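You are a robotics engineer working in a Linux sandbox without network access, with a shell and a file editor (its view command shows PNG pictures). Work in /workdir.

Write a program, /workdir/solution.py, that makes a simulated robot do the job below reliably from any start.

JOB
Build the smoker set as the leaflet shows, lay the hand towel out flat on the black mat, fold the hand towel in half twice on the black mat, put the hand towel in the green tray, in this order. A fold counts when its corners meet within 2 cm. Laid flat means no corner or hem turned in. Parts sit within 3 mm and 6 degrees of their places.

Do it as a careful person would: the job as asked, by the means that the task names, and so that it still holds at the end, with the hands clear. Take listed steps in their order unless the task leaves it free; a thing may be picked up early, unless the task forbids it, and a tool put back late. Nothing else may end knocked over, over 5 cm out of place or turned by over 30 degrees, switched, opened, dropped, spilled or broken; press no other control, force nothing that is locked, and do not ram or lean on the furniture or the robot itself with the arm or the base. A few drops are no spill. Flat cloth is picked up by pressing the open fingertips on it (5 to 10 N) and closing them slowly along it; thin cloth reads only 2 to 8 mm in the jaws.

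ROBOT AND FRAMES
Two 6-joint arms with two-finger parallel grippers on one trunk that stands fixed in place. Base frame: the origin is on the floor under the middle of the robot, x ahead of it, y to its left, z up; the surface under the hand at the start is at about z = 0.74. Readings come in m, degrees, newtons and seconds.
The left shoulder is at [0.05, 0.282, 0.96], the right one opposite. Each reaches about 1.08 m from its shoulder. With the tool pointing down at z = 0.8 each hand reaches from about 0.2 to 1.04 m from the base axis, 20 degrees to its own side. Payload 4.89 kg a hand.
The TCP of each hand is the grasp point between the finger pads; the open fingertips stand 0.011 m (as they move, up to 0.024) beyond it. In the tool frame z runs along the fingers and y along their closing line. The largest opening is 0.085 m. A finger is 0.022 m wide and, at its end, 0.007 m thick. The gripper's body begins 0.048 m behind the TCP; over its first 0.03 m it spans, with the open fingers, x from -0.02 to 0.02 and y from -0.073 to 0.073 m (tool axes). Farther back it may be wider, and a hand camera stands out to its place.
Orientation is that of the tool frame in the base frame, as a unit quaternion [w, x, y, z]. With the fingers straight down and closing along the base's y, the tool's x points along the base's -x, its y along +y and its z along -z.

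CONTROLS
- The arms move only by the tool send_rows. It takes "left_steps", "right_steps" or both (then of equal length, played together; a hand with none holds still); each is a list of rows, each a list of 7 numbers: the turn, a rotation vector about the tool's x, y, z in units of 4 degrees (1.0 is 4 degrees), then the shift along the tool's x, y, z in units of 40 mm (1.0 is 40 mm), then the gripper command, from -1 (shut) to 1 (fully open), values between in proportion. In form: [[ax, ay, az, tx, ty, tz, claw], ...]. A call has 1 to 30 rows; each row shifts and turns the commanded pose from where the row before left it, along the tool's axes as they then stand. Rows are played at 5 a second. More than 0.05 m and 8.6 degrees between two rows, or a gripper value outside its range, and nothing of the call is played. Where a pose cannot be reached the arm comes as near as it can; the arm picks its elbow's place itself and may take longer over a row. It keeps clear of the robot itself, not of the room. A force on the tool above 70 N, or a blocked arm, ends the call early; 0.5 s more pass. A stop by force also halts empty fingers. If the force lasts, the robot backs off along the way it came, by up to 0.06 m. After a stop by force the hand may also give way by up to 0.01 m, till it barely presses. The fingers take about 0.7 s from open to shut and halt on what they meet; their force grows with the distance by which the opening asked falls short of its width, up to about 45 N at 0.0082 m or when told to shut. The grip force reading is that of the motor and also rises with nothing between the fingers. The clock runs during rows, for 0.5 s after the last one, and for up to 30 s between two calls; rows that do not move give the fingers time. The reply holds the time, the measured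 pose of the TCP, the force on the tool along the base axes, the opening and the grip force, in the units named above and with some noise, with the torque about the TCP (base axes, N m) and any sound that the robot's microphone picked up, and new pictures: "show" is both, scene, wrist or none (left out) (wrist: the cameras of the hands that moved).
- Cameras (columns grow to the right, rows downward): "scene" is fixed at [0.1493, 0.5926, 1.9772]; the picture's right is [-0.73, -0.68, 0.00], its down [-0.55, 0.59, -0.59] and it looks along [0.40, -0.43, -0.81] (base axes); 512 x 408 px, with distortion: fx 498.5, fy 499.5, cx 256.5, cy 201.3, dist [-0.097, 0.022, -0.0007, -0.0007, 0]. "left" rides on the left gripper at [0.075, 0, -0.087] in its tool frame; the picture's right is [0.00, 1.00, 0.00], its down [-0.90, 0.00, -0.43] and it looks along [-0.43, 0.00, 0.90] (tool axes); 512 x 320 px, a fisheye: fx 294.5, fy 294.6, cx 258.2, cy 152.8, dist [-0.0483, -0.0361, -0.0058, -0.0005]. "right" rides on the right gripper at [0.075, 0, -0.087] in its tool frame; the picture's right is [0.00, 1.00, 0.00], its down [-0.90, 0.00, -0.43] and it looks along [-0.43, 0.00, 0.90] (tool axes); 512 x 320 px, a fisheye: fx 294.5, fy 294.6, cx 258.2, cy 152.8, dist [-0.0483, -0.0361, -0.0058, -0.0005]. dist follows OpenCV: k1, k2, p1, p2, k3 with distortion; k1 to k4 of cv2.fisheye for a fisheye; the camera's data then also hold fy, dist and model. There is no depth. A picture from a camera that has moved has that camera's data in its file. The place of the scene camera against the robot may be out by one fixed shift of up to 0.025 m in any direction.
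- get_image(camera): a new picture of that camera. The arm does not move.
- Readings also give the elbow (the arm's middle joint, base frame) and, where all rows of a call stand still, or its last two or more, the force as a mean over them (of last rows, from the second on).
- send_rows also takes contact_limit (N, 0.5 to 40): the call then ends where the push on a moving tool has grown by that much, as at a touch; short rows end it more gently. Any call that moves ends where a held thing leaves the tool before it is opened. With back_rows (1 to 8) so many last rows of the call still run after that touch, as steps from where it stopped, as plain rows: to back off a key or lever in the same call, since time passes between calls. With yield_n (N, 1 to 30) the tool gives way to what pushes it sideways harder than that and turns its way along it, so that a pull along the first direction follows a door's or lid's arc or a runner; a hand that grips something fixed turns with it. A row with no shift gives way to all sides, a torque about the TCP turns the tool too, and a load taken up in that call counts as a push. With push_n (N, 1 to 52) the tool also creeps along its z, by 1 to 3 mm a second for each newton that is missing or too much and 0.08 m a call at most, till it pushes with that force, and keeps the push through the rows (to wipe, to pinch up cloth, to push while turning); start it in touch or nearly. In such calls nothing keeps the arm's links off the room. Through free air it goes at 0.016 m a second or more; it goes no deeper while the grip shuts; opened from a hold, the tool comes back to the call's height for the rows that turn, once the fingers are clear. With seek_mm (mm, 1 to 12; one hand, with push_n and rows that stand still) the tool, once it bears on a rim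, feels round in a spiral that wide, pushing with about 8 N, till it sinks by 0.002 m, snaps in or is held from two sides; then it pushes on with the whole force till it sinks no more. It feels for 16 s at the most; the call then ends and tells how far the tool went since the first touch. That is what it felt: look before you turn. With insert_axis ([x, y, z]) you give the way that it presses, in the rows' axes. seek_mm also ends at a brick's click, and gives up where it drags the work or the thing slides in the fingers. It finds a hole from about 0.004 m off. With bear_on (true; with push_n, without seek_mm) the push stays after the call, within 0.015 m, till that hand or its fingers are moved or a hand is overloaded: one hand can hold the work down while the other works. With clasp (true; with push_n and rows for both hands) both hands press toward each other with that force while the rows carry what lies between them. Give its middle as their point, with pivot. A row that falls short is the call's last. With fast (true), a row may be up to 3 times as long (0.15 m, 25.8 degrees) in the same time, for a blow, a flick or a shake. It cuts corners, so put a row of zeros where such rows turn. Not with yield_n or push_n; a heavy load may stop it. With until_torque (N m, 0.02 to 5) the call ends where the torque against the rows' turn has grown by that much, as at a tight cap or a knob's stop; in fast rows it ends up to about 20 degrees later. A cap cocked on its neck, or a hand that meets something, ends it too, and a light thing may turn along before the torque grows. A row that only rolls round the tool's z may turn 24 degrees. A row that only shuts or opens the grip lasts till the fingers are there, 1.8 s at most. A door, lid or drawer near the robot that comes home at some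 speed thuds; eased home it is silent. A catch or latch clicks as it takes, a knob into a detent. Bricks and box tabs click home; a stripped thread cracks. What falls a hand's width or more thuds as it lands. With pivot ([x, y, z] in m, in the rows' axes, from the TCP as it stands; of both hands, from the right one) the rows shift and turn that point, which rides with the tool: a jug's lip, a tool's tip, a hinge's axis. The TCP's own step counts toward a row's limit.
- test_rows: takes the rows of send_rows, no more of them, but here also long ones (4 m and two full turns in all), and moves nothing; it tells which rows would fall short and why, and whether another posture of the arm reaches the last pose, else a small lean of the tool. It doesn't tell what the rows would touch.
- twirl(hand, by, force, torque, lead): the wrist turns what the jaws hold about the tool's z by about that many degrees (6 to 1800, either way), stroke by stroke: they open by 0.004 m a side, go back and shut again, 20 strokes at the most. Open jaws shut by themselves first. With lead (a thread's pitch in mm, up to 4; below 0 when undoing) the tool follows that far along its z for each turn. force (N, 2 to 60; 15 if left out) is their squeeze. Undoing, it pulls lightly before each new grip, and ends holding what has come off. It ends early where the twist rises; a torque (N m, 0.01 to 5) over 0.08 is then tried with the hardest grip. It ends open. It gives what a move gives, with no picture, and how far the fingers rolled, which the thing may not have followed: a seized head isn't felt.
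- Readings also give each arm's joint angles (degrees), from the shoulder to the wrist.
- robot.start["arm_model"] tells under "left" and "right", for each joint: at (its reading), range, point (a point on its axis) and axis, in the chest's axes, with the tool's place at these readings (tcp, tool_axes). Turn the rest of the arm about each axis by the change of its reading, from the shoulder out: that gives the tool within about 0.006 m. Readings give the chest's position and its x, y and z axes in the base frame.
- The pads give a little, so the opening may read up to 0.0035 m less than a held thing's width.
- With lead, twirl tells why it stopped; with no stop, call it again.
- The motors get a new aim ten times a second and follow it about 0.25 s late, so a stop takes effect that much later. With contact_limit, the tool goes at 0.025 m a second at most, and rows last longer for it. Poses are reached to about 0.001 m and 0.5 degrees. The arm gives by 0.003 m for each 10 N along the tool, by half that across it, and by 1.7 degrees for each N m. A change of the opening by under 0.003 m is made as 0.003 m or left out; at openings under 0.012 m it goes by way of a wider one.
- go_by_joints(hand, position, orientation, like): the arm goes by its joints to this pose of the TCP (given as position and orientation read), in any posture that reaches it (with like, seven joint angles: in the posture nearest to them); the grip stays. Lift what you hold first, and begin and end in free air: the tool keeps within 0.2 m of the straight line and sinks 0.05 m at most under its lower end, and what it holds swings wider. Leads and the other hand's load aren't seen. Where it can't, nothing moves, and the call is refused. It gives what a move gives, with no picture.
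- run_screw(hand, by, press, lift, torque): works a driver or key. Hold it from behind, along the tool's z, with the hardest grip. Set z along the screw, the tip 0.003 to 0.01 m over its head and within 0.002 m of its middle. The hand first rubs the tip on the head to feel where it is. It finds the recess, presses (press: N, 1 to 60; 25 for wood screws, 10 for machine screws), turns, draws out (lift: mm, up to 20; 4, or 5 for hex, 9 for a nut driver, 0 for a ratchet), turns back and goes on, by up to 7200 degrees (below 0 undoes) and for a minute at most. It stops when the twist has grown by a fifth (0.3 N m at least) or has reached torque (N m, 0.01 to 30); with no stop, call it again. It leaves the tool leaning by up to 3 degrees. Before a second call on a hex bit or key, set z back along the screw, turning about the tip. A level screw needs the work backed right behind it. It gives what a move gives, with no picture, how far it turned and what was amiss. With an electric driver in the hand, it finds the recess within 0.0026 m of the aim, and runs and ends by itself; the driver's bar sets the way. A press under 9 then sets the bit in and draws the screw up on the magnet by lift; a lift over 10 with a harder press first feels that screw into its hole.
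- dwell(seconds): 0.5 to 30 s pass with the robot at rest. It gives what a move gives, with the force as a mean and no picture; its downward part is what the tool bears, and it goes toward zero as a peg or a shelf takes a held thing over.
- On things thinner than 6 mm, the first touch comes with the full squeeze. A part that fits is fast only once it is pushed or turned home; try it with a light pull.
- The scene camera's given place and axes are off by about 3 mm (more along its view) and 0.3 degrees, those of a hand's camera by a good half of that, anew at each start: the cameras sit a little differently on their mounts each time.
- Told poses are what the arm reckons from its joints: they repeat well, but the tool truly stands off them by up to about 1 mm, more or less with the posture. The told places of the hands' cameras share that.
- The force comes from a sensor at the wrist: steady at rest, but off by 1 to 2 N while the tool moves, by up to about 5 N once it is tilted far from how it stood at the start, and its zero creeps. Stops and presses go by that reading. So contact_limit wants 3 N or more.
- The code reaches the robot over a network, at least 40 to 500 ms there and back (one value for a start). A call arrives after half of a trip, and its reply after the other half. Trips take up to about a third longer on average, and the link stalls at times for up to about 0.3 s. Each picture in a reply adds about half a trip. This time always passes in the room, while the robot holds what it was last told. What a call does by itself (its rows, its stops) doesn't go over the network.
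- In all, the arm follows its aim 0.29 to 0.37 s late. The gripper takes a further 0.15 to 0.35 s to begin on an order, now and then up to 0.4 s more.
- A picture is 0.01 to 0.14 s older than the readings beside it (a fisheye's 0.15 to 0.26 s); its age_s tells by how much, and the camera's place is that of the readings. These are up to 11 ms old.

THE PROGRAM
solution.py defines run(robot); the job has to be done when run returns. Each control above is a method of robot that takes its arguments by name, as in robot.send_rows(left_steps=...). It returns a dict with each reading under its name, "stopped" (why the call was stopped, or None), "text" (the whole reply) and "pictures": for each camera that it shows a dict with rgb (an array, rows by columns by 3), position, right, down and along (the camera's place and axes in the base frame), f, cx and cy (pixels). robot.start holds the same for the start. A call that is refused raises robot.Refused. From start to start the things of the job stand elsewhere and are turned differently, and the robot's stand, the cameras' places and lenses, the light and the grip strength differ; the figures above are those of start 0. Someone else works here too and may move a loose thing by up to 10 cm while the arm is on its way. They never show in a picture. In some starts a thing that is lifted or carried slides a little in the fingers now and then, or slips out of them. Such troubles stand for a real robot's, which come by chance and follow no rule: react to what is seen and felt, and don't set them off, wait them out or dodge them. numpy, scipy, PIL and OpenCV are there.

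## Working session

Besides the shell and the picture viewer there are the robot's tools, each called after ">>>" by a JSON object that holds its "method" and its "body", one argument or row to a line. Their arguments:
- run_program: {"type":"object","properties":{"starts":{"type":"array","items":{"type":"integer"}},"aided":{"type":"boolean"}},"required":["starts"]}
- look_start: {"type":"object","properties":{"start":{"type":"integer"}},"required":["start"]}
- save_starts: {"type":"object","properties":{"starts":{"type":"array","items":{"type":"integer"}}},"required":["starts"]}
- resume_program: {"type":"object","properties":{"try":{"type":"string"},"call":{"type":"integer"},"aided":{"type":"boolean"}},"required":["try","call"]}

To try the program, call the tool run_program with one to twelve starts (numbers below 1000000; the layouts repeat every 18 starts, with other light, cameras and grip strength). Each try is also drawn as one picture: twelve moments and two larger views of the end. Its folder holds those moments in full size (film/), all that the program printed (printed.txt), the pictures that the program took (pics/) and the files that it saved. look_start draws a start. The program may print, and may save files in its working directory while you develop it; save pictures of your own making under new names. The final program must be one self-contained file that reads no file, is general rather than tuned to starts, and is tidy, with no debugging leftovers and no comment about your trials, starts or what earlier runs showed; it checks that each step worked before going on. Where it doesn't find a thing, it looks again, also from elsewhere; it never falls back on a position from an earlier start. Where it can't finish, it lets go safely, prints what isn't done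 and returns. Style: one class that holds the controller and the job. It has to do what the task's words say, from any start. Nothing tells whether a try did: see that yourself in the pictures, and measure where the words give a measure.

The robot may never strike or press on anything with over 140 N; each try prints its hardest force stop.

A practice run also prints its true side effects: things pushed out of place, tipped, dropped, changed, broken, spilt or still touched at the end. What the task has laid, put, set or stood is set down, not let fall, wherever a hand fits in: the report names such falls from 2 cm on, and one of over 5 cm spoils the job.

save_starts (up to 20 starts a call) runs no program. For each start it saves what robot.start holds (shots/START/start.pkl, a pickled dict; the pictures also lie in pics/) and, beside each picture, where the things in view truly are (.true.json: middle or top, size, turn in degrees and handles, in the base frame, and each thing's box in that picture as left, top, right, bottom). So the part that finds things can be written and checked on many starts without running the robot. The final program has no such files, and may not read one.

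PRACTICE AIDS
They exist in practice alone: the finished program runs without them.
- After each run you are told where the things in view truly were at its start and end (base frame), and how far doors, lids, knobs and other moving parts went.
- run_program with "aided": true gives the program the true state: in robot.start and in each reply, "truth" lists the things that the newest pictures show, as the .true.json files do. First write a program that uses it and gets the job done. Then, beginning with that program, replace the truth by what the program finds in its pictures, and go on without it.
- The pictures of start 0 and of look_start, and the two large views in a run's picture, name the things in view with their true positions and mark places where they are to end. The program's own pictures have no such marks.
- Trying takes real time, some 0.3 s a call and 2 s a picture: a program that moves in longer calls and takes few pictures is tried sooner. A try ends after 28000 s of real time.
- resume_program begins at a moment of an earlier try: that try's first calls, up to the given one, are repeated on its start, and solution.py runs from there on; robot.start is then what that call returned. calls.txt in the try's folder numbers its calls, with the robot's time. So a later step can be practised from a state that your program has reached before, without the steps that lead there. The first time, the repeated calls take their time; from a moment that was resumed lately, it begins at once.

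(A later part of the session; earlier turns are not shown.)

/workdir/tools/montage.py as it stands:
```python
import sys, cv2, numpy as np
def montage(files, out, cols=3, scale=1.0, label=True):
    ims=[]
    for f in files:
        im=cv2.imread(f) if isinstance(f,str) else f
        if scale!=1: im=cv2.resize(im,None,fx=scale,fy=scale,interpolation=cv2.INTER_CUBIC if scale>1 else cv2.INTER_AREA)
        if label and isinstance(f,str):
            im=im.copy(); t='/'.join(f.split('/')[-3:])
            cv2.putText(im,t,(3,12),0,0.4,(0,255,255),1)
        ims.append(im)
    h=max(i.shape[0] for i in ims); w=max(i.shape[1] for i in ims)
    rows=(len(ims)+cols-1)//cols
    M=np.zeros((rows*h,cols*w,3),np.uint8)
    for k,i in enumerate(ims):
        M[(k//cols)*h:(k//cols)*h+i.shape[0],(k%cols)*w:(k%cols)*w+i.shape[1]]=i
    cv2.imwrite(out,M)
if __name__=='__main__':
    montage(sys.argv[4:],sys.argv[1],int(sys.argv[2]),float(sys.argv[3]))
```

```bash
cd /workdir; cat src/30_parts.py
```

```text
    # ------------------------------------------------------------------ finding the board and the parts

    def ground(self, name, place):
        """The height of a loose thing's middle: on the board, on the table, on the mat, or half on each."""
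        if name in PARTS and "board" in self.places and self.beside(place, "board") < 0:
            return self.top_of("board")[2]
        inside = -(np.abs(self.in_mat_frame(place)) - MAT / 2).max()
        reach = BOARD[0] / 2 if name == "board" else 0.7 * PARTS[name]["radius"]
        if inside < -reach:
            return self.table
        return self.table + MAT_THICKNESS * min(1.0, reach / max(reach - inside, 1e-6))

    def top_of(self, name):
        return self.places[name][:3] + height_of(name) * UP

    def board_overlap(self):
        """The way along the board that leads off the mat, and how far the board must go that way to be clear of it."""
        board = self.places["board"]
        away = heading(self.mat_yaw - 90 + wrap(board[3] - self.mat_yaw + 90, 180))
        outline = board[:2] + rectangle_edges(BOARD, 0, part=1)[:, 0, :2] @ axes(board[3])
        return away, next(shift for shift in np.arange(0, 0.8, 0.002)
                          if not within(outline + shift * away, self.mat, self.mat_yaw, MAT).any())

    def seat_of(self, name):
        """Where a part's foot belongs, as (x, y, z, yaw); the tin goes to the robot's right, the dish to its left."""
        board = self.places["board"]
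        along = {"tin": 1, "dish": -1}.get(name, 0) * RECESS_SPACING
        yaw = wrap(board[3] + 90, 180) - 90
        under = board if PARTS[name]["on"] == "board" else self.seat_of(PARTS[name]["on"])
        return np.array([*(board[:2] + along * heading(yaw)), under[2] + PARTS[name]["seat"], yaw])

    def follow_board(self):
        """Takes the parts that are in their seats to be there, wherever the board now is."""
        for name in self.seated:
            self.places[name] = self.seat_of(name)

    def least_score(self, name):
        """The edge score that shows a thing to be there; the board's recesses show less once they are filled."""
        return 0.19 if name == "board" and self.seated else 0.3

    def find_things(self, pictures, names):
        """Searches the table for the board or loose parts, the most distinct first, and notes those it finds."""
        grid = plan_grid(self.on_mat(0.06, -0.33), (0.3, 0.47), 0.0015)
        fields = functools.lru_cache(None)(lambda z: self.edge_field(pictures, grid, self.table + z))
        for name in [*names, *(self.seated if "board" in names else ())]:
            self.places.pop(name, None)
        for base, name in itertools.product((0, BOARD_TOP), SEARCH_ORDER):
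            if name not in names or name in self.places or (base and "board" not in self.places):
                continue
            edges, period = edges_of(name), {"board": 180, "stone": 90}.get(name, 0)
            yaws = np.arange(0, period, 3.0 if name == "board" else 10.0) if period else [0.0]
            poses = [pose + [0, 0, base, 0]
                     for pose in self.likely_poses(lambda z: fields(round(z + base, 4)), grid, edges, yaws, 16)]
            fits = [self.fit_outline(pictures, edges, pose, (0.001, 0.001, 0, 1.5 * bool(period)), 3, 2) for pose in poses
                    if self.on_table(pose) and abs(self.ground(name, pose) - pose[2]) < 0.005
                    and self.clearance(pose[None, :3], ["board"] if base else []) > 0.008]
            pose, score = max(fits, key=lambda fit: fit[1], default=(None, 0))
            if score > self.least_score(name) + 0.03:
                self.places[name] = np.array([*pose[:2], self.ground(name, pose), pose[3]])
                if name == "board":
                    self.follow_board()

    def search(self, names):
        """Looks over the parts' side of the table for things that aren't where they were. Returns the pictures."""
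        taken = []
        for near, far in ((-0.09, 0.11), (-0.02, 0.18)):
            spots = ((near, -0.04), (near, -0.27), (near, -0.5), (far, -0.5), (far, -0.27), (far - 0.06, -0.06))
            pictures = [self.look({"right": self.view_pose("right", at(self.on_mat(*spot), self.table), 0.36)})[0]
                        for spot in spots]
            self.find_things(pictures, names)
            taken += pictures
            if all(name in self.places for name in names):
                break
        return taken

    def visible_edges(self, name, pictures):
        """The edge samples of a thing that no part hides from any of the cameras."""
        edges, place = edges_of(name), self.places[name]
        points = place[:3] + edges[:, 0] @ turn(UP, place[3]).T
        hidden = np.zeros(len(edges), bool)
        for picture, other in itertools.product(pictures, PARTS.keys() & self.places.keys() - {name}):
            if (name, other) != ("stone", "glass"):
                rays = points + (picture["position"] - points) * np.linspace(0.01, 0.8, 40)[:, None, None]
                level = (rays[..., 2] > self.places[other][2]) & (rays[..., 2] < self.top_of(other)[2])
                hidden |= (level & (self.beside(rays, other) < 0) & (points[:, 2] < self.top_of(other)[2] - 0.003)).any(0)
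        return edges[~hidden] if hidden.mean() < 0.8 else edges

    def measure(self, name, pictures, span=5):
        """Fits a thing closely round the place it is thought to have. True, and the place noted, if it is there."""
        steps = np.array((0.0012, 0.0012, 0, {"board": 0.6, "stone": 3}.get(name, 0)))
        fits = []
        for picture in pictures:
            edges = self.visible_edges(name, [picture])
            place = self.fit_outline([picture], edges, self.places[name], steps, 1, span)[0]
            fits.append(self.fit_outline([picture], edges, place, steps / 2, 3, 2))
        places = np.array([place for place, score in fits if score > self.least_score(name)])
        if not len(places) or np.ptp(places[:, :2], axis=0).max() > 0.006:
            return False
        self.places[name] = places.mean(0)
        return True

    def look_round(self, name, yaw):
        """Pictures of a part from opposite sides, so that errors in the camera's place cancel."""
        first = self.close_look(self.top_of(name), wrap(yaw, 180) - 180 * np.sign(wrap(yaw, 180) + 1e-6))
        return [first, self.close_look(self.top_of(name), wrap(self.yaw_of(first["tool"][1]) + 180))]

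    def calibrate(self):
        """Looks at the board with the wrist turned three ways and corrects the right camera's place on its hand."""
        frames, fits = [], []
        for yaw in (-60, 20, 100):
            picture = self.close_look(self.top_of("board"), yaw, 0.2)
            if not self.measure("board", [picture], 6):
                return False
            frames.append(picture["tool"][1])
            fits.append(self.fit_outline([picture], self.visible_edges("board", [picture]), self.places["board"],
                                         (5e-4, 5e-4, 1e-3, 0.2), 4, 2)[0])
        height = self.places["board"][2]
        system = np.concatenate([np.c_[np.eye(3)[:, :2], -frame] for frame in frames] + [0.05 * np.eye(5)[2:]])
        values = np.concatenate([fit[:3] - height * UP for fit in fits] + [np.zeros(3)])
        solution = np.linalg.lstsq(system, values, rcond=None)[0]
        if np.abs(system @ solution - values).max() > 0.002:
            return False
        self.mount["right"] += solution[2:]
        self.places["board"] = np.array([*solution[:2], height, np.median([fit[3] for fit in fits])])
        self.follow_board()
        return True

    def locate_board(self):
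        """Makes sure of the board's place, searching for it if need be."""
        for _ in range(4):
            if "board" in self.places and self.calibrate():
                return
            self.search(["board", *(name for name in PARTS if name not in self.seated)])
        raise RuntimeError("the slate board was not found")

    def read_tin(self):
        """Looks at the tin's side from all round and notes its turn; its plain red side is its back."""
        place = self.places["tin"]
        radial = heading(np.arange(360.0)).T
        side = at(np.broadcast_to(place[:2] + 0.0207 * radial, (5, 360, 2)), place[2] + np.linspace(0.018, 0.026, 5)[:, None])
        redness, weight = np.zeros((2, 360))
        for yaw in (-120, 0, 120):
            picture = self.close_look(place[:3] + 0.022 * UP, yaw, 0.2, 42)
            pixels, sight = project(picture, side), picture["position"] - side
            rays = side + sight * np.linspace(0.1, 0.8, 15)[:, None, None, None]
            free = np.all([(self.beside(rays, name) > 0) | (rays[..., 2] > self.top_of(name)[2]) for name in self.seated], (0, 1))
            facing = np.clip((unit(sight)[..., :2] * radial).sum(-1) - 0.1, 0, 1) ** 2
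            facing *= free & (sample(picture["clear"], pixels) > 0.99)
            colour = np.log(sample(picture["colour"], pixels) + 4)
            redness += (facing * np.clip((colour[..., 0] - colour[..., 1] - 0.62) / 0.3, -1, 1)).sum(0)
            weight += facing.sum(0)
        plain = ndimage.uniform_filter1d(redness / (weight + 0.02), TIN_PLAIN_SIDE, mode="wrap")
        place[3] = wrap(ndimage.gaussian_filter1d(plain, 3, mode="wrap").argmax() - 90.0)

    # ------------------------------------------------------------------ building the smoker set

    @staticmethod
    def grip_position(name, place, frame):
        """Where the TCP is when the fingers hold a part that stands at a place."""
        part = PARTS[name]
        tips = place[:3] + (part["tips"] + 0.011 * abs(frame[2, 0])) * UP
        return tips - tip_length(part["width"]) * frame[:, 2]

    def grips_round(self, name, place, lean, gap, skip):
        """For every ten degrees round a part at a place, the tool's axes and the room that they leave."""
        frames = [downward(yaw, lean, yaw) for yaw in place[3] + np.arange(0, 360, 10)]
        rooms = np.full(len(frames), -1.0)
        for index, frame in enumerate(frames):
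            position = self.grip_position(name, place, frame)
            if self.reaches("right", position, frame) and self.reaches("right", position + 0.02 * UP, frame):
                room = min(self.hand_clearance(position + rise * UP, frame, gap, skip) for rise in (0, 0.025, 0.05))
                rooms[index] = min(room, 0.02) - abs(self.posture("right", position, frame)[1]) / 100000
        return frames, rooms

    def plan_grip(self, name, goal):
        """The tool's axes for taking a part and for setting it down: with room, turning it right, leaning least."""
        width, ends = PARTS[name]["width"], (self.places[name], goal)
        tower = [] if name in ("tin", "dish") else self.seated
        skips = [[name, "board", *tower] if self.beside(end, "board") < 0 else [name] for end in ends]
        tens = np.arange(0, 360, 10)
        unturned = np.abs(wrap(tens[:, None] - tens, PARTS[name].get("period", 10)))
        plans = []
        for lean in (0, 6, -6, 12, -12, 18, 24, 30):
            takes, take_rooms = self.grips_round(name, ends[0], lean, min(width + 0.018, OPEN), skips[0])
            leaves, leave_rooms = self.grips_round(name, ends[1], lean, width + 0.012, skips[1])
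            if name == "stone":
                take_rooms[tens % 90 > 0] = -1
            room = np.minimum.outer(take_rooms, leave_rooms)
            worth = np.where(room > 0.003, 0.5, 0) + room + 0.1 * np.add.outer(take_rooms, leave_rooms) - unturned / 1000
            pair = np.unravel_index(worth.argmax(), worth.shape)
            plans.append((worth[pair], room[pair], takes[pair[0]], leaves[pair[1]]))
            if room[pair] > 0.003 and unturned[pair] == 0:
                break
        _, room, *frames = max(plans, key=lambda plan: plan[0])
        return frames if room > -0.004 else None

    def take(self, name, frame):
        """Grips a part. Returns its foot and axes in the tool frame, or None."""
        part, place = PARTS[name], self.places[name]
        position, gap = self.grip_position(name, place, frame), min(part["width"] + 0.018, OPEN)
        above = position + (part["height"] - part["tips"] + 0.008) * UP
        if not self.travel({"right": (*self.within_reach("right", above, frame), gap)}, above[2] - self.table + 0.01, rests=2):
            return None
        there = self.measure(name, [self.snap("right")], 3) and np.linalg.norm(self.places[name][:2] - place[:2]) < 0.003
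        self.places[name] = place
        if not there:
            return None
        if self.move({"right": (position, frame)}, step=0.005, contact_limit=5):
            self.move({"right": (position, frame, 0.0), "rows": 4}, {"rows": 4})
        if not self.holds(name):
            self.move({"right": (None, None, gap), "rows": 3}, {"rows": 4}, {"right": (above + 0.02 * UP,)}, step=0.015)
            return None
        position, frame = self.pose("right")
        del self.places[name]
        return frame.T @ (place[:3] - position) * [1, 0, 1], frame.T @ turn(UP, self.yaw_of(frame))

    def holds(self, name):
        return self.gap["right"] == 0 and abs(self.opening("right") - PARTS[name]["width"]) < 0.0045

    @staticmethod
    def holding(grip, point, yaw):
        """The right hand's pose with the foot of what it holds at a point."""
        foot, upright = grip
        frame = turn(UP, yaw) @ upright.T
        return point[:3] - frame @ foot, frame

    def carry(self, name, grip, place, yaw):
        """Takes a held part to above a place, as low over all things as it may be if it slides in the fingers."""
        part, (foot, upright) = PARTS[name], grip
        headroom = max(0.012, part["height"] - part["tips"] + 0.004)
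        rings = [circle_edges(part["radius"] * size, 0.008 - headroom, count=12)[:, 0] for size in (0.4, 1)]
        self.load = foot + np.concatenate(rings) @ upright.T
        start, held = self.pose("right")
        goal, frame = self.holding(grip, at(place, self.table + headroom), yaw)
        start = (at(start, goal[2]), held, 0.0)
        way = [start] + self.waypoints([{"right": (goal, frame)}], 0.015, {"right": start})["right"]
        rises = [next((rise for rise in np.arange(0, 0.25, 0.004)
                       if self.hand_clearance(position + rise * UP, frame, part["width"]) > 0.0079), 0.25)
                 for position, frame, _ in way]
        self.load = self.load[:0]
        levels = ndimage.maximum_filter1d(rises, 5)
        levels[0] = max(levels[0], self.pose("right")[0][2] + 0.012 - goal[2])
        legs = [{"right": self.within_reach("right", position + level * UP, frame)} for (position, frame, _), level in zip(way, levels)]
        return (self.move({**legs[0], "step": 0.008}, {"rows": 1}, *legs[1:], {"rows": 2}, step=0.02)
                and self.holds(name))

    def slide_of(self, name, grip):
        """How far the camera shows a held part to have slid down between the fingers."""
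        picture = self.snap("right")
        (position, frame), (foot, upright) = picture["tool"], grip
        slides = np.arange(-0.002, PARTS[name]["height"] - PARTS[name]["tips"], 0.0005)
        feet = position + (foot - slides[:, None] * upright[:, 2]) @ frame.T
        places = feet[:, None] + np.linspace(-0.002, 0.002, 9)[:, None] * frame[:, 0]
        scores = self.edge_score([picture], edges_of(name), places, frame @ upright).max(1)
        self.note("SLIDE", name, slides[scores.argmax()] * 1000, scores.max(), scores[slides < 0.002].max())
        return slides[scores.argmax()] if scores.max() > max(0.3, scores[slides < 0.002].max() + 0.12) else 0.0

    def lower(self, name, grip, place, yaw, rim):
        """Lowers a held part past a rim of some height until it stands at a place. True if it got down there."""
        asides, shorts = [np.zeros(2)] + [0.0013 * heading(angle) for angle in range(0, 360, 90)], []
        for aside in asides:
            high, low = ({"right": self.holding(grip, place[:3] + at(aside, rise), yaw)} for rise in (rim + 0.004, -0.005))
            if self.move(high, {"rows": 1}, step=0.005, contact_limit=4):
                self.move(low, step=0.002, contact_limit=4)
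            if not self.holds(name):
                return False
            position, frame = self.pose("right")
            short = (position + frame @ grip[0])[2] - place[2]
            self.note("DEPTH", name, aside, short * 1000, rim * 1000, self.state["right_wrist_force"], self.state["right_wrist_torque"])
            if short < 0.003 or short - self.slide_of(name, grip) < 0.003:
                return True
            self.move({"right": (position + 0.004 * UP,)})
            shorts.append(short)
            if len(shorts) == 5:
                deepest = 90 * np.argmin(shorts[1:])
                asides += [0.0026 * heading(deepest + swing) for swing in (0, 50, -50)]
        return False

    def lower_stone(self, grip, place, yaw):
        """Lowers the stone as deep into the glass as the fingers fit. True if it got there."""
        position, frame = self.holding(grip, place[:3] + STONE_DROP * UP, yaw)
        self.move({"right": (position + 0.05 * UP, frame)}, {"rows": 1}, {"right": (position, frame)}, step=0.004, contact_limit=4)
        return self.pose("right")[0][2] < position[2] + 0.004

    def release(self, name, deep=False):
        """Opens the fingers a little and draws them up off a part; deep in the glass they narrow again first."""
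        part = PARTS[name]
        gap, (position, frame) = part["width"] + (0.0045 if deep else 0.013), self.pose("right")
        for rise in np.arange(0, 0.01, 0.002):
            self.move({"right": (position + rise * UP,)}, {"right": (None, None, gap)}, {"rows": 5})
            if self.opening("right") < gap - 0.002:
                self.move({"rows": 4, "right": ()})
            if deep:
                self.move({"right": (None, None, 0.019)}, {"rows": 5})
            if not deep or self.opening("right") < 0.022:
                break
        rise = 0.045 if deep else part["height"] - part["tips"] + 0.012
        self.move({"right": self.within_reach("right", position + rise * UP, frame)}, step=0.008)

    def set_down(self, name, grip, place, yaw):
        """Stands a held part at a free place and lets it go."""
        if self.holds(name) and self.carry(name, grip, place, yaw):
            self.lower(name, grip, place, yaw, 0.0)
        if self.holds(name):
            self.places[name] = place
        self.release(name)

    def set_in(self, name, grip, origin, yaw):
        """Sets a held part in its seat or, failing that, back where it came from. True if it went to its seat."""
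        origin_yaw, seat = self.yaw_of(self.pose("right")[1]), self.seat_of(name)
        rim = self.top_of("basket" if name == "lid" else PARTS[name]["on"])[2] - seat[2]
        arrived = self.carry(name, grip, seat, yaw)
        board = self.places["board"]
        if arrived and self.measure("board", [self.snap("right")], 3):
            moved = self.places["board"] - board
            if np.linalg.norm(moved[:2]) < 0.0025 and abs(moved[3]) < 1.5:
                self.places["board"] = board
                if self.lower_stone(grip, seat, yaw) if name == "stone" else self.lower(name, grip, seat, yaw, rim):
                    self.places[name] = seat
                    self.release(name, name == "stone")
                    return True
        self.set_down(name, grip, origin, origin_yaw)
        return False

    def sits_right(self, name, tolerance):
        """Looks at a part in its seat from two sides. True if it is there and in the middle of its seat."""
        pictures = self.look_round("glass" if name == "stone" else name, self.places["board"][3])
        if name in ("coaster", "tin", "dish"):
            self.measure("board", pictures, 2)
        if not self.measure(name, pictures, 6):
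            del self.places[name]
            return False
        error = self.places[name] - self.seat_of(name)
        self.note("SITS", name, error[:3] * 1000, wrap(error[3], PARTS[name].get("period", 1)))
        return name == "stone" or np.linalg.norm(error[:2]) < tolerance

    def note(self, *_):
        pass

    def locate_part(self, name, goal):
        """Makes sure of a loose part's place, searching for it and standing it up if need be."""
        pictures = []
        for _ in range(9):
            if name in self.places:
                frames = self.plan_grip(name, goal)
                if self.measure(name, self.look_round(name, self.yaw_of(frames[0]) if frames else 0.0)):
                    return
                del self.places[name]
            if pictures and name in PROFILES and self.stand_up(name, pictures):
                pictures = []
            else:
                pictures = self.search([other for other in PARTS if other not in self.seated])
        raise RuntimeError(f"the {name} was not found standing on the table")

    def pick_up(self, name, goal):
        """Grips a part so that it can be set down at a goal. Returns the grip or None, and the hand's yaw there."""
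        frames = self.plan_grip(name, goal)
        if frames is None:
            raise RuntimeError(f"there is no room to handle the {name}")
        return self.take(name, frames[0]), self.yaw_of(frames[1])

    def place_part(self, name):
        """Finds a part, takes it and sets it in its place, until it is seen to sit there."""
        known = False
        for attempt in range(8):
            if not known:
                self.locate_part(name, self.seat_of(name))
                if name == "tin" and self.places[name][2] != self.seat_of(name)[2]:
                    self.read_tin()
            origin = self.places[name]
            grip, yaw = self.pick_up(name, self.seat_of(name))
            known = grip is not None and self.set_in(name, grip, origin, yaw)
            if grip is not None and not known:
                self.locate_board()
                known = name not in self.places
                self.places.setdefault(name, self.seat_of(name))
            if known and self.sits_right(name, 0.0022 + 0.0001 * attempt):
                self.seated.append(name)
                return
            known = known and name in self.places
        raise RuntimeError(f"the {name} could not be set in its place")

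    def free_place(self, name, near, room):
        """A level place for a part, near a point, with some room round it, and out of the board's way off the mat."""
        away, overlap = self.board_overlap()
        spots = plan_grid(self.on_mat(0, -0.22), (0.14, 0.34), 0.02, self.mat_yaw).reshape(-1, 2)
        spots = spots[within(spots, self.mat, self.mat_yaw, MAT, -0.04) | ~within(spots, self.mat, self.mat_yaw, MAT, 0.04)]

        def worth(spot):
            free = min(self.clearance(at([spot], self.table), [name]), self.beside(spot - overlap * away, "board"))
            return min(free, room) - 0.1 * np.linalg.norm(spot - near[:2])

        spot = max(spots, key=worth)
        return np.array([*spot, self.ground(name, spot), 0.0])

    def move_aside(self, name):
        goal = self.free_place(name, self.places[name], 0.07)
        self.locate_part(name, goal)
        grip, yaw = self.pick_up(name, goal)
        if grip is not None:
            self.set_down(name, grip, goal, yaw)
        self.locate_part(name, goal)

    def clear_mat(self):
        """Pushes the board off the mat, if it lies on it, with the fingertips against its end; parts make way first."""
        for _ in range(10):
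            board, (away, distance) = self.places["board"], self.board_overlap()
            if distance < 0.005:
                return
            frame, gap = downward(bearing(away)), 0.05
            start = at(board[:2] - away * (BOARD[0] / 2 + 0.021), self.table + 0.006 + tip_length(gap))
            moving = np.concatenate([start + hand_points(gap) @ frame.T,
                                     at(board[:2] + rectangle_edges(BOARD, 0, part=1)[:, 0, :2] @ axes(board[3]), self.table)])
            swept = moving + np.linspace(0, distance + 0.014, 12)[:, None, None] * at(away, 0)
            in_the_way = [name for name in PARTS if name in self.places and name not in self.seated
                          and np.any((self.beside(swept, name) < 0.01) & (swept[..., 2] < self.top_of(name)[2] + 0.01))]
            if in_the_way:
                self.move_aside(in_the_way[0])
                continue
            self.travel({"right": (start + 0.04 * UP, frame, gap)}, 0.2)
            if self.move({"right": (start,)}, step=0.005, contact_limit=5):
                self.move({"right": (start + at(away, 0) * (distance + 0.014),)}, step=0.004, contact_limit=20)
            end = self.pose("right")[0]
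            self.move({"right": (end - at(away, 0) * 0.012,)}, {"right": (end + at(-0.012 * away, 0.04),)}, step=0.012)
            board[:2] += away * max(0, (end - start)[:2] @ away - 0.01)
            board[2] = self.ground("board", board)
            self.follow_board()
            self.locate_board()
        raise RuntimeError("the board could not be moved off the mat")

    def build_smoker(self):
        self.rest("left")
        self.locate_board()
        self.clear_mat()
        for name in PARTS:
            self.place_part(name)
        self.clear_mat()
```

```bash
cd /workdir; cat src/35_fallen.py; cat solution.py; cat dev.py
```

```text
    # ------------------------------------------------------------------ standing a fallen part up

    def odd_spots(self, pictures, count):
        """The plan places where the pictures show edges of all directions, though nothing is known to be there."""
        grid = plan_grid(self.on_mat(0.06, -0.31), (0.28, 0.45), 0.002, self.mat_yaw)
        views = []
        for picture in pictures:
            field = self.edge_field([picture], grid, self.table + 0.015)
            busy = ndimage.gaussian_filter(np.abs(field), 7) - np.abs(ndimage.gaussian_filter(field, 7))
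            views.append(np.ma.array(busy, mask=~ndimage.minimum_filter(self.rectify(picture, grid, self.table + 0.015)[1], 11)))
        busy = np.ma.median(np.ma.stack(views), 0).filled(0)
        free = self.on_table(grid, 0.01) & (self.behind_stands(grid) < -0.01)
        for name in self.places.keys() - {"board"}:
            free &= self.beside(grid, name) > 0.008
        peaks = np.argwhere(free & (busy == ndimage.maximum_filter(busy * free, 15)))
        return grid[tuple(peaks[np.argsort(-busy[tuple(peaks.T)])[:count]].T)]

    def fit_fallen(self, name, pictures, spot, tilts, bearings, step):
        """Fits a fallen part round a spot. Returns the best fit's score, spot, tilt and the bearing of its top."""
        fits = []
        for tilt, toward in itertools.product(tilts, bearings):
            if tilt == 180 and toward != bearings[0]:
                continue
            frame = turn(UP, toward) @ turn([0, 1, 0], tilt)
            foot = resting_foot(name, at(spot, self.ground(name, spot)), frame[:, 2])
            views = [([picture], outline_from(name, (picture["position"] - foot) @ frame)) for picture in pictures]
            found, score = self.climb(lambda feet: np.mean([self.edge_score(*view, feet, frame) for view in views], 0),
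                                      foot, (step, step, 0), 2, 6)
            fits.append((score, spot + (found - foot)[:2], tilt, toward))
        return max(fits, key=lambda fit: fit[0])

    def find_fallen(self, name, pictures):
        """Finds a part that lies on its side or upside down. Returns the middle of its foot and its axis, or None."""
        tilts, step, fits = RESTING_TILTS[name], PARTS[name]["radius"] / 8, []
        for spot in self.odd_spots(pictures, 10):
            point = at(spot, self.table)
            seeing = [picture for picture in pictures if sample(picture["clear"], project(picture, point[None]))[0] > 0.99]
            seeing.sort(key=lambda picture: np.linalg.norm(picture["position"] - point))
            if seeing:
                fits.append(self.fit_fallen(name, seeing[:3], spot, tilts, range(0, 360, 20), step))
        self.note("FALLEN?", name, [(fit[0], *fit[1], *fit[2:]) for fit in sorted(fits, key=lambda fit: -fit[0])[:4]])
        for _, spot, *_ in sorted(fits, key=lambda fit: -fit[0])[:3]:
            close = [self.close_look(at(spot, self.table + 0.03), yaw, 0.19) for yaw in (-110, 0, 110)]
            _, spot, tilt, toward = self.fit_fallen(name, close, spot, tilts, range(0, 360, 12), 0.002)
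            score, spot, tilt, toward = self.fit_fallen(name, close, spot, [tilt], range(toward - 9, toward + 10, 3), 0.0007)
            self.note("FALLEN", name, score, spot * 1000, tilt, toward)
            if score > 0.27:
                axis = turn(UP, toward) @ turn([0, 1, 0], tilt) @ UP
                return resting_foot(name, at(spot, self.ground(name, spot)), axis), axis
        return None

    def has_room(self, position, frame, width, floor):
        """Whether the right hand, shut to a width or opened from it, and its arm are clear of all things at a pose."""
        if (position + hand_points(width) @ frame.T)[:, 2].min() < floor + 0.0025:
            return False
        wrist = self.arm_balls("right", position, frame)[18:45, :3]
        return (self.reaches("right", position, frame) and self.reaches("right", position + 0.06 * UP, frame)
                and wrist[:, 2].min() > floor + 0.08 and self.clearance(wrist) > 0.07
                and self.hand_clearance(position, frame, min(width + 0.02, OPEN)) > 0.002)

    def plan_righting(self, name, foot, axis, place, aim):
        """The width at which to grip a fallen part, and the poses for taking it and setting it down at a place.

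        The hand swings about the fingers' closing line, so that the part's tilt comes as near an aim as there is room for.
        """
        heights = np.arange(0.0005, PARTS[name]["height"], 0.001)
        heights = heights[radius_at(name, heights) > radius_at(name, heights).max() - 0.003]
        width, core = 2 * radius_at(name, heights).mean(), foot + np.outer(heights, axis)
        floor, tip, plans = self.ground(name, core.mean(0)), tip_length(width), []
        yaws = bearing(axis) + np.arange(0, 360, 180 if abs(axis[2]) < 0.99 else 30)
        for yaw, lean, aside, depth in itertools.product(yaws, range(-60, 41, 10), (0, -0.006, 0.006), (0.01, 0.006, 0.003, 0)):
            frame = downward(yaw, lean, yaw)
            position = core.mean(0) - frame @ (aside, 0, tip - depth)
            across, _, along = ((core - position) @ frame).T
            hold = min(12, np.count_nonzero((np.abs(across) < 0.0105) & (along < tip - 0.001)))
            if hold >= 4 and self.has_room(position, frame, width, floor):
                for last in range(-60, 41, 5):
                    tilt = np.degrees(np.arccos(np.clip((downward(yaw, last, yaw) @ frame.T @ axis)[2], -1, 1)))
                    miss = min(20 * PARTS[name]["height"] * abs(tilt - aim), 45 + abs(last - lean))
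                    plans.append((miss - 1.5 * hold + 100 * (abs(aside) - depth), position, frame, last))
        for _, position, frame, last in sorted(plans, key=lambda plan: plan[0]):
            for yaw in sorted(range(-165, 180, 30), key=lambda yaw: abs(abs(yaw) - 90)):
                leave = downward(yaw, last, yaw)
                goal = resting_foot(name, place[:3], leave @ frame.T @ axis) + leave @ frame.T @ (position - foot)
                if self.has_room(goal, leave, width, place[2]):
                    return width, (position, frame), (goal, leave)
        raise RuntimeError(f"there is no room to take the fallen {name}")

    def turn_over(self, name, foot, axis, aim):
        """Takes a part that lies with its axis some way and sets it down on the mat, as near a tilt as can be."""
        place = self.free_place(name, self.on_mat(-0.02, -0.03), 0.14)
        width, (position, frame), (goal, leave) = self.plan_righting(name, foot, axis, place, aim)
        self.note("RIGHTING", name, width * 1000, self.yaw_of(frame), np.degrees(np.arcsin(frame[2, 0])), self.yaw_of(leave), np.degrees(np.arcsin(leave[2, 0])), place, (leave @ frame.T @ axis))
        gap = min(width + 0.02, OPEN)
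        if (self.travel({"right": (position + 0.06 * UP, frame, gap)}, 0.2)
                and self.move({"right": (position, frame)}, step=0.005, contact_limit=5)):
            self.move({"right": (position, frame, 0.0), "rows": 4}, {"rows": 4})
        if self.gap["right"] == 0 and abs(self.opening("right") - width) < 0.007:
            self.move({"right": (position + 0.03 * UP,)}, step=0.008)
            if self.travel({"right": (goal + 0.025 * UP, leave)}, 0.14, 0.02):
                self.places[name] = place
        self.let_go_of_load("right", gap)

    def stand_up(self, name, pictures):
        """Turns a fallen part upright, or from upside down onto its side. False if none is found."""
        fallen = self.find_fallen(name, pictures)
        if fallen is not None:
            self.turn_over(name, *fallen, 90 if fallen[1][2] < -0.9 else 0)
        return fallen is not None

    def let_go_of_load(self, hand, gap):
        """Lowers what a hand holds until it rests, opens the fingers and draws them up."""
        position, frame = self.pose(hand)
        if self.gap[hand] == 0 and self.opening(hand) > 0.0012:
            height = (position + hand_points(self.opening(hand)) @ frame.T)[:, 2].min() - self.table
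            self.move({hand: (position - height * UP,)}, step=0.003, contact_limit=4)
        self.move({hand: (None, None, gap), "rows": 4}, {"rows": 6}, {hand: (self.pose(hand)[0] + 0.07 * UP,)}, step=0.01)
import sys; sys.path.insert(0,'/workdir')
from dev import *
def tip(j,name,aim,wood):
    j.locate_part(name,j.seat_of(name)); p=j.places.pop(name)
    def put(foot,axis,aim,wood):
        if wood:
            j.free_place=lambda n,near,room:Job.free_place(j,n,j.on_mat(j.rng.uniform(-0.1,0.05),j.rng.uniform(-0.5,-0.25)),0.07)
            try: return j.turn_over(name,foot,axis,aim)
            except RuntimeError: log('NOWOOD')
            finally: del j.free_place
        j.turn_over(name,foot,axis,aim)
    log('TIPPING',name,aim,wood); put(p[:3],UP,min(aim,95),wood and aim<100)
    if aim>100:
        j.places.pop(name,None); f=j.find_fallen(name,j.search([n for n in PARTS if n!=name])); log('MID',j.true(name))
        if f is not None: put(*f,aim,wood)
    j.places.pop(name,None); j.snap('right'); log('TIPPED',name,j.true(name))
def run(robot):
    t0=time.time(); j=Dev(robot)
    try:
        j.survey(); j.rest('left'); j.locate_board(); j.clear_mat()
        cases=[('basket',[69,90,180][j.rng.integers(3)]),[('glass',85),('lid',134),('tin',89),('top',125)][j.rng.integers(4)],[('glass',85),('lid',90),('top',180),('dish',81),('coaster',180),('basket',180)][j.rng.integers(6)]]
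        lost=[]
        for name,aim in cases:
            if name in lost or time.time()>t0+25*60: continue
            try:
                tip(j,name,aim,j.rng.random()<0.7); j.locate_part(name,j.seat_of(name)); log('RECOVERED',name,j.true(name),j.robot.t)
            except RuntimeError as e:
                log('LOST',name,e,j.true(name)); j.let_go_safely(); break
        else: j.build_smoker()
    except Exception:
        log(traceback.format_exc()); print(traceback.format_exc()[-200:])
"""logging wrapper used during development only"""
import copy, time, pickle, traceback, numpy as np
from main import *
def log(*a):
    open('log.txt','a').write(' '.join(str(x) for x in a)+'\n')
def r3(v,k=3): return np.round(np.asarray(v,float),k).tolist()
class Spy:
    def __init__(s,robot):
        s.r=robot; s.start=robot.start; s.Refused=robot.Refused; s.truth={}; s.n=0; s.t=0; s.note(robot.start)
    def note(s,r):
        for t in r.get('truth') or []: s.truth[t['name']]=t
    def __getattr__(s,name):
        def call(**k):
            t0=time.time(); r=getattr(s.r,name)(**k); s.n+=1; s.note(r)
            if name=='get_image':
                p=r['pictures'][k['camera']]; log(' #%d'%s.n,'pic',k['camera']); return r
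            if 'time' in r:
                s.t=r['time']
                hs=[h for h in HANDS if h+'_steps' in k] or HANDS
                extra={a:b for a,b in r.items() if not a.startswith(('left_','right_','chest','left joints','right joints')) and a not in('text','pictures','truth','time','stopped')}
                log(' #%d'%s.n,'t',r['time'],name if name!='send_rows' else len(k[hs[0]+'_steps']),{a:b for a,b in k.items() if 'steps' not in a} or '',*[f"{h[0]} {r[h+'_position']} F{r[h+'_wrist_force']} g{r[h+'_finger_gap']}" for h in hs],(r['stopped'] or '')[:90],str(extra or '')[:260] if not r['stopped'] else r.get('heard',''),'rt%.0f'%(time.time()-t0))
            return r
        return call
class Dev(Job):
    def __init__(s,robot):
        super().__init__(Spy(robot)); s.npic=0; s.aided='truth' in robot.start; s.stage=None; s.v={}; s.rng=np.random.default_rng(int(np.asarray(robot.start['pictures']['scene']['rgb']).sum()))
    def develop(s,camera,raw):
        p=super().develop(camera,raw); s.npic+=1; p['id']=s.npic
        keep={k:raw[k] for k in raw}; st={k:v for k,v in s.state.items() if k not in('pictures','text','arm_model','truth')}
        pickle.dump(dict(camera=camera,raw=keep,state=st,truth=dict(s.robot.truth),mount=s.mount.get(camera),places=copy.deepcopy(s.places),call=s.robot.n),open('p%03d.pkl'%s.npic,'wb'))
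        return p
    def keep(s,tag,**k):
        env={a:copy.deepcopy(getattr(s,a)) for a in('mat','mat_yaw','table','table_near','table_left','places','stands','wood_tint')}
        pickle.dump(dict(tag=tag,env=env,truth=dict(s.robot.truth),call=s.robot.n,t=s.robot.t,stage=s.stage,v=dict(s.v),**k),open('events.pkl','ab'))
    def towel_truth(s):
        t=s.robot.truth.get('hand towel'); return t and (t['own_corners'],t['lies_open'],t['top_z'])
    def find_towel(s,pictures,height=0.006):
        t=super().find_towel(pictures,height); s.keep('towel',pics=[p['id'] for p in pictures],towel=t,height=height)
        if t is None: log('TOWEL none'); return t
        sh=s.towel_rectangle(t)
        log('TOWEL pics',[p['id'] for p in pictures],'area %.2f'%(t['area']/TOWEL**2),t['whole'],{k:r3(v,4) for k,v in sh.items()},'TRUE',s.towel_truth()); return t
    def corner_points(s,picture,corner,own,height):
        r=super().corner_points(picture,corner,own,height)
        s.keep('corner',pic=picture['id'],corner=corner,own=own,height=height,found=r); return r
    def spread_towel(s,centre):
        shape=super().spread_towel(centre); log('FLAT'); s.stage='flat'
        if s.aided:
            c=(np.array(s.robot.truth['hand towel']['own_corners'])[:,:2]-shape['centre'])@axes(shape['yaw']).T
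            s.order=[int(np.argmax(c@d)) for d in((-1,1),(1,1),(1,-1),(-1,-1))]; s.keep('order',order=s.order)
        return shape
    def pinch(s,poses,*a,**k):
        r=super().pinch(poses,*a,**k); log('PINCH',list(poses),'->',r,[s.opening(h) for h in poses])
        s.peek('pinched',list(poses),poses=poses); return r
    def peek(s,tag,hands,**k):
        if s.aided and s.stage in ('tray','move','fold1','fold2'):
            p=s.snap(hands[0]); s.keep(tag,pic=p['id'],tips={h:s.fingertips(h) for h in hands},gaps={h:s.opening(h) for h in hands},**k)
    def let_go(s,hands,*a,**k):
        s.peek('release',list(hands)); return super().let_go(hands,*a,**k)
    def fold_over(s,shape,direction,hands,thickness,landing):
        s.stage='fold1' if len(hands)==2 else 'fold2'; s.v=dict(landing=landing@axes(shape['yaw']).T); log('STEP',s.stage,r3(s.v['landing'],4)); return super().fold_over(shape,direction,hands,thickness,landing)
    def put_in_tray(s,shape): s.stage='tray'; log('STEP tray'); return super().put_in_tray(shape)
    def hang_and_lay(s,*a): s.stage='lay'; log('STEP lay'); return super().hang_and_lay(*a)
    def survey(s): super().survey(); s.keep('survey')
    def build_smoker(s): super().build_smoker(); log('BUILT',s.robot.t)
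    def fit_fallen(s,name,pictures,spot,tilts,bearings,step):
        r=super().fit_fallen(name,pictures,spot,tilts,bearings,step)
        if step==0.0007: s.keep('fallen',name=name,pics=[p['id'] for p in pictures],fit=r); log('FALLENTRUE',[p['id'] for p in pictures],s.true(name))
        return r
    def find_fallen(s,name,pictures):
        s.keep('fsearch',name=name,pics=[p['id'] for p in pictures]); return super().find_fallen(name,pictures)
    def drag_towel(s,*a): log('STEP drag'); s.stage='drag'; return super().drag_towel(*a)
    def trail_towel(s,*a): log('STEP trail'); s.stage='trail'; return super().trail_towel(*a)
    def move(s,*legs,**k):
        way=s.waypoints(legs,k.get('step',0.04)); n=s.robot.n; r=super().move(*legs,**k)
        if n==s.robot.n: log('REFUSED',[f.name for f in traceback.extract_stack()][-4:-1],r3(s.room_along(way)),r3(s.arms_apart({})))
        if r and 'push_n' not in k:
            for h,w in way.items():
                e=np.linalg.norm(w[-1][0]-s.pose(h)[0])
                if e>0.006: log('SHORT',h,r3(w[-1][0]),r3(e))
        return r
    def note(s,*a):
        log(*[x if isinstance(x,str) else r3(x,2) for x in a])
    def true(s,name):
        t=s.robot.truth.get(FULL[name]); return t and (t['centre'][:2],t['foot_top_z'][0],t['yaw'],t['tilt'])
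    def measure(s,name,pictures,*a):
        before=s.places[name].copy(); r=super().measure(name,pictures,*a)
        v=s.outline_score(pictures,s.visible_edges(name,pictures),s.places[name][None])[0]
        log('MEASURE',name,'pic',[p['id'] for p in pictures],r,r3(s.places[name],4),'moved',r3((s.places[name]-before)[:3]*1000,1),'%.2f'%v,'TRUE',s.true(name)); return r
    def read_tin(s):
        super().read_tin(); log('TIN',s.npic,s.places['tin'][3],'TRUE',s.true('tin'))
    def calibrate(s):
        r=super().calibrate(); log('CAL',r,r3(s.mount['right']*1000,2),r3(s.places['board'],4)); return r
    def find_things(s,pictures,names):
        super().find_things(pictures,names); log('FOUND',[p['id'] for p in pictures],{n:r3(s.places[n]) if n in s.places else None for n in names})
    def plan_grip(s,name,goal):
        r=super().plan_grip(name,goal); log('PLAN',name,[(round(s.yaw_of(f)),r3(f[2,0],2)) for f in r or []]); return r
FULL={'coaster':'copper coaster','glass':'small whisky glass','stone':'grey chilling stone','top':'oak smoker top','basket':'steel chip basket','lid':'walnut smoker lid','tin':'red oak chip tin','dish':'blue almond dish','board':'slate serving board'}
```

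```bash
cd /workdir; cat tools/tfall.py; cat tools/off.py; cat tools/tslip.py | head -40; python3 tools/tslip.py 013 2>&1 | tail -20 | cut -c1-220
```

```text
import sys,time
sys.path.insert(0,'/workdir/tools')
from off import *
# tfall.py run name first last : candidates and fits from saved search pictures
def case(d,name,a,b):
    d='/workdir/runs/'+d; j=job(0); setenv(j,events(d)[0]); pics=[load(j,d,n) for n in range(a,b+1)]
    j.places=pickle.load(open(f'{d}/p{b:03d}.pkl','rb'))['places']; j.places.pop(name,None)
    t=pics[-1]['truth'][FULL[name]]; print(d[-11:],name,t['centre'],t['tilt'],t['yaw'],list(j.places))
    t0=time.time(); spots=j.odd_spots(pics,10); print('spots',np.round(np.linalg.norm(spots-t['centre'][:2],axis=1)*1000),round(time.time()-t0))
    j.note=lambda *a:print(*[x if isinstance(x,str) else np.round(x,3).tolist() for x in a])
    def stop(*a): raise StopIteration
    j.close_look=stop
    try: j.find_fallen(name,pics)
    except StopIteration: print('cpu',round(time.time()-t0))
if __name__=='__main__':
    for a in sys.argv[1:]:
        d,n,x,y=a.split(':'); case(d,n,int(x),int(y))
import sys,json,pickle,glob,types
sys.path.insert(0,'/workdir'); sys.path.insert(0,'/workdir/tools')
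import numpy as np, cv2
from montage import montage
import main; from main import *
def truth(s):
    return {t['name']:t for c in('scene','left','right') for t in json.load(open(f'/workdir/shots/{s%18}/pics/000_{c}.true.json'))['things']}
def job(s):
    r=types.SimpleNamespace(start=pickle.load(open(f'/workdir/shots/{s%18}/start.pkl','rb')))
    return Job(r)
def pic(j,png,gap=0.085):
    """develop a saved picture; the tool pose is reckoned back from the camera's"""
    p=json.load(open(png[:-4]+'.json')); p['rgb']=cv2.imread(png)[...,::-1].copy(); cam=png.split('_')[-1][:-4]
    if cam!='scene':
        C=np.array([p['right'],p['down'],p['along']]).T; T=np.array([[0,1,0],[-0.9031,0,-0.4295],[-0.4295,0,0.9031]]).T
        R=Rotation.from_matrix(C@T.T); x,y,z,w=R.as_quat()
        j.state=dict(j.state); j.state[cam+'_orientation']=[w,x,y,z]; j.state[cam+'_position']=np.array(p['position'])-R.as_matrix()@CAMERA_AT; j.state[cam+'_finger_gap']=gap
    return j.develop(cam,p)
def bgr(c): return np.clip(c,0,255).astype(np.uint8)[...,::-1].copy()
def events(d):
    f=open(d+'/events.pkl','rb'); out=[]
    while True:
        try: out.append(pickle.load(f))
        except EOFError: return out
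def load(j,d,n,mount=None):
    r=pickle.load(open(f'{d}/p{n:03d}.pkl','rb')); j.state=r['state']
    if r['camera'] in HANDS: j.mount[r['camera']]=r['mount'][:3] if mount is None else mount
    p=j.develop(r['camera'],r['raw']); p['id']=n; p['truth']=r['truth']; p['call']=r['call']; return p
def setenv(j,ev):
    for k,v in ev['env'].items(): setattr(j,k,v)
FULL={'coaster':'copper coaster','glass':'small whisky glass','stone':'grey chilling stone','top':'oak smoker top','basket':'steel chip basket','lid':'walnut smoker lid','tin':'red oak chip tin','dish':'blue almond dish','board':'slate serving board'}
import re,glob,sys,pickle
sys.path.insert(0,'/workdir/tools')
from off import FULL
W={'coaster':.059,'glass':.061,'stone':.024,'top':.045,'basket':.032,'lid':.044,'tin':.043,'dish':.049}
for d in sorted(sum([glob.glob('/workdir/runs/'+a+'_start*') for a in sys.argv[1:]],[])):
    name=None; prev=None; L=open(d+'/log.txt').read().split('\n')
    for i,l in enumerate(L):
        if l.startswith('BUILT'): break
        if l.startswith('PLAN'): name=l.split()[1]
        m=re.match(r' #(\d+) t ([\d.]+) (\S+) .*r \[(.*?)\] F.*? g([\d.]+) (.*)',l)
        if m and ('leav' in m.group(6) or 'left the' in m.group(6) or 'slip' in m.group(6) or 'held' in m.group(6)):
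            n=int(m.group(1)); after=None; before=None
            for f in sorted(glob.glob(d+'/p*.pkl')):
                r=pickle.load(open(f,'rb')); t=r['truth'].get(FULL[name])
                if r['call']<n: before=t
                elif r['call']<n+45 : after=t
                else: break
            f=lambda t: t and (t['centre'],t['tilt'])
            print(d[-11:],name,'#',n,'rows',m.group(3),m.group(6)[:18],'tcp',m.group(4),f(before),'->',f(after))
013_start54 top # 86 rows 24 stopped in row 6 ( tcp 0.6585, -0.3396, 0.8044 ([0.637, -0.341, 0.759], 0) -> ([0.727, -0.355, 0.759], 0)
013_start54 basket # 150 rows 24 stopped in row 11  tcp 0.7778, -0.221, 0.845 ([0.73, -0.151, 0.751], 0) -> ([0.766, -0.152, 0.751], 180)
013_start69 top # 84 rows 25 stopped in row 15  tcp 0.6967, -0.3253, 0.8684 ([0.597, -0.361, 0.759], 0) -> ([0.701, -0.352, 0.759], 0)
013_start69 top # 115 rows 19 stopped in row 12  tcp 0.7206, -0.3011, 0.8958 ([0.674, -0.308, 0.759], 0) -> ([0.794, -0.292, 0.843], 0)
013_start69 basket # 165 rows 24 stopped in row 17  tcp 0.7316, -0.2468, 0.9146 ([0.647, -0.187, 0.751], 0) -> ([0.723, -0.113, 0.757], 68)
013_start69 basket # 218 rows 2 stopped in row 2 ( tcp 0.6703, 0.0716, 0.7808 ([0.723, -0.113, 0.757], 68) -> ([0.711, -0.116, 0.757], 68)
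013_start69 basket # 227 rows 2 stopped in row 2 ( tcp 0.6699, 0.072, 0.7801 ([0.723, -0.113, 0.757], 68) -> ([0.711, -0.116, 0.757], 68)
```

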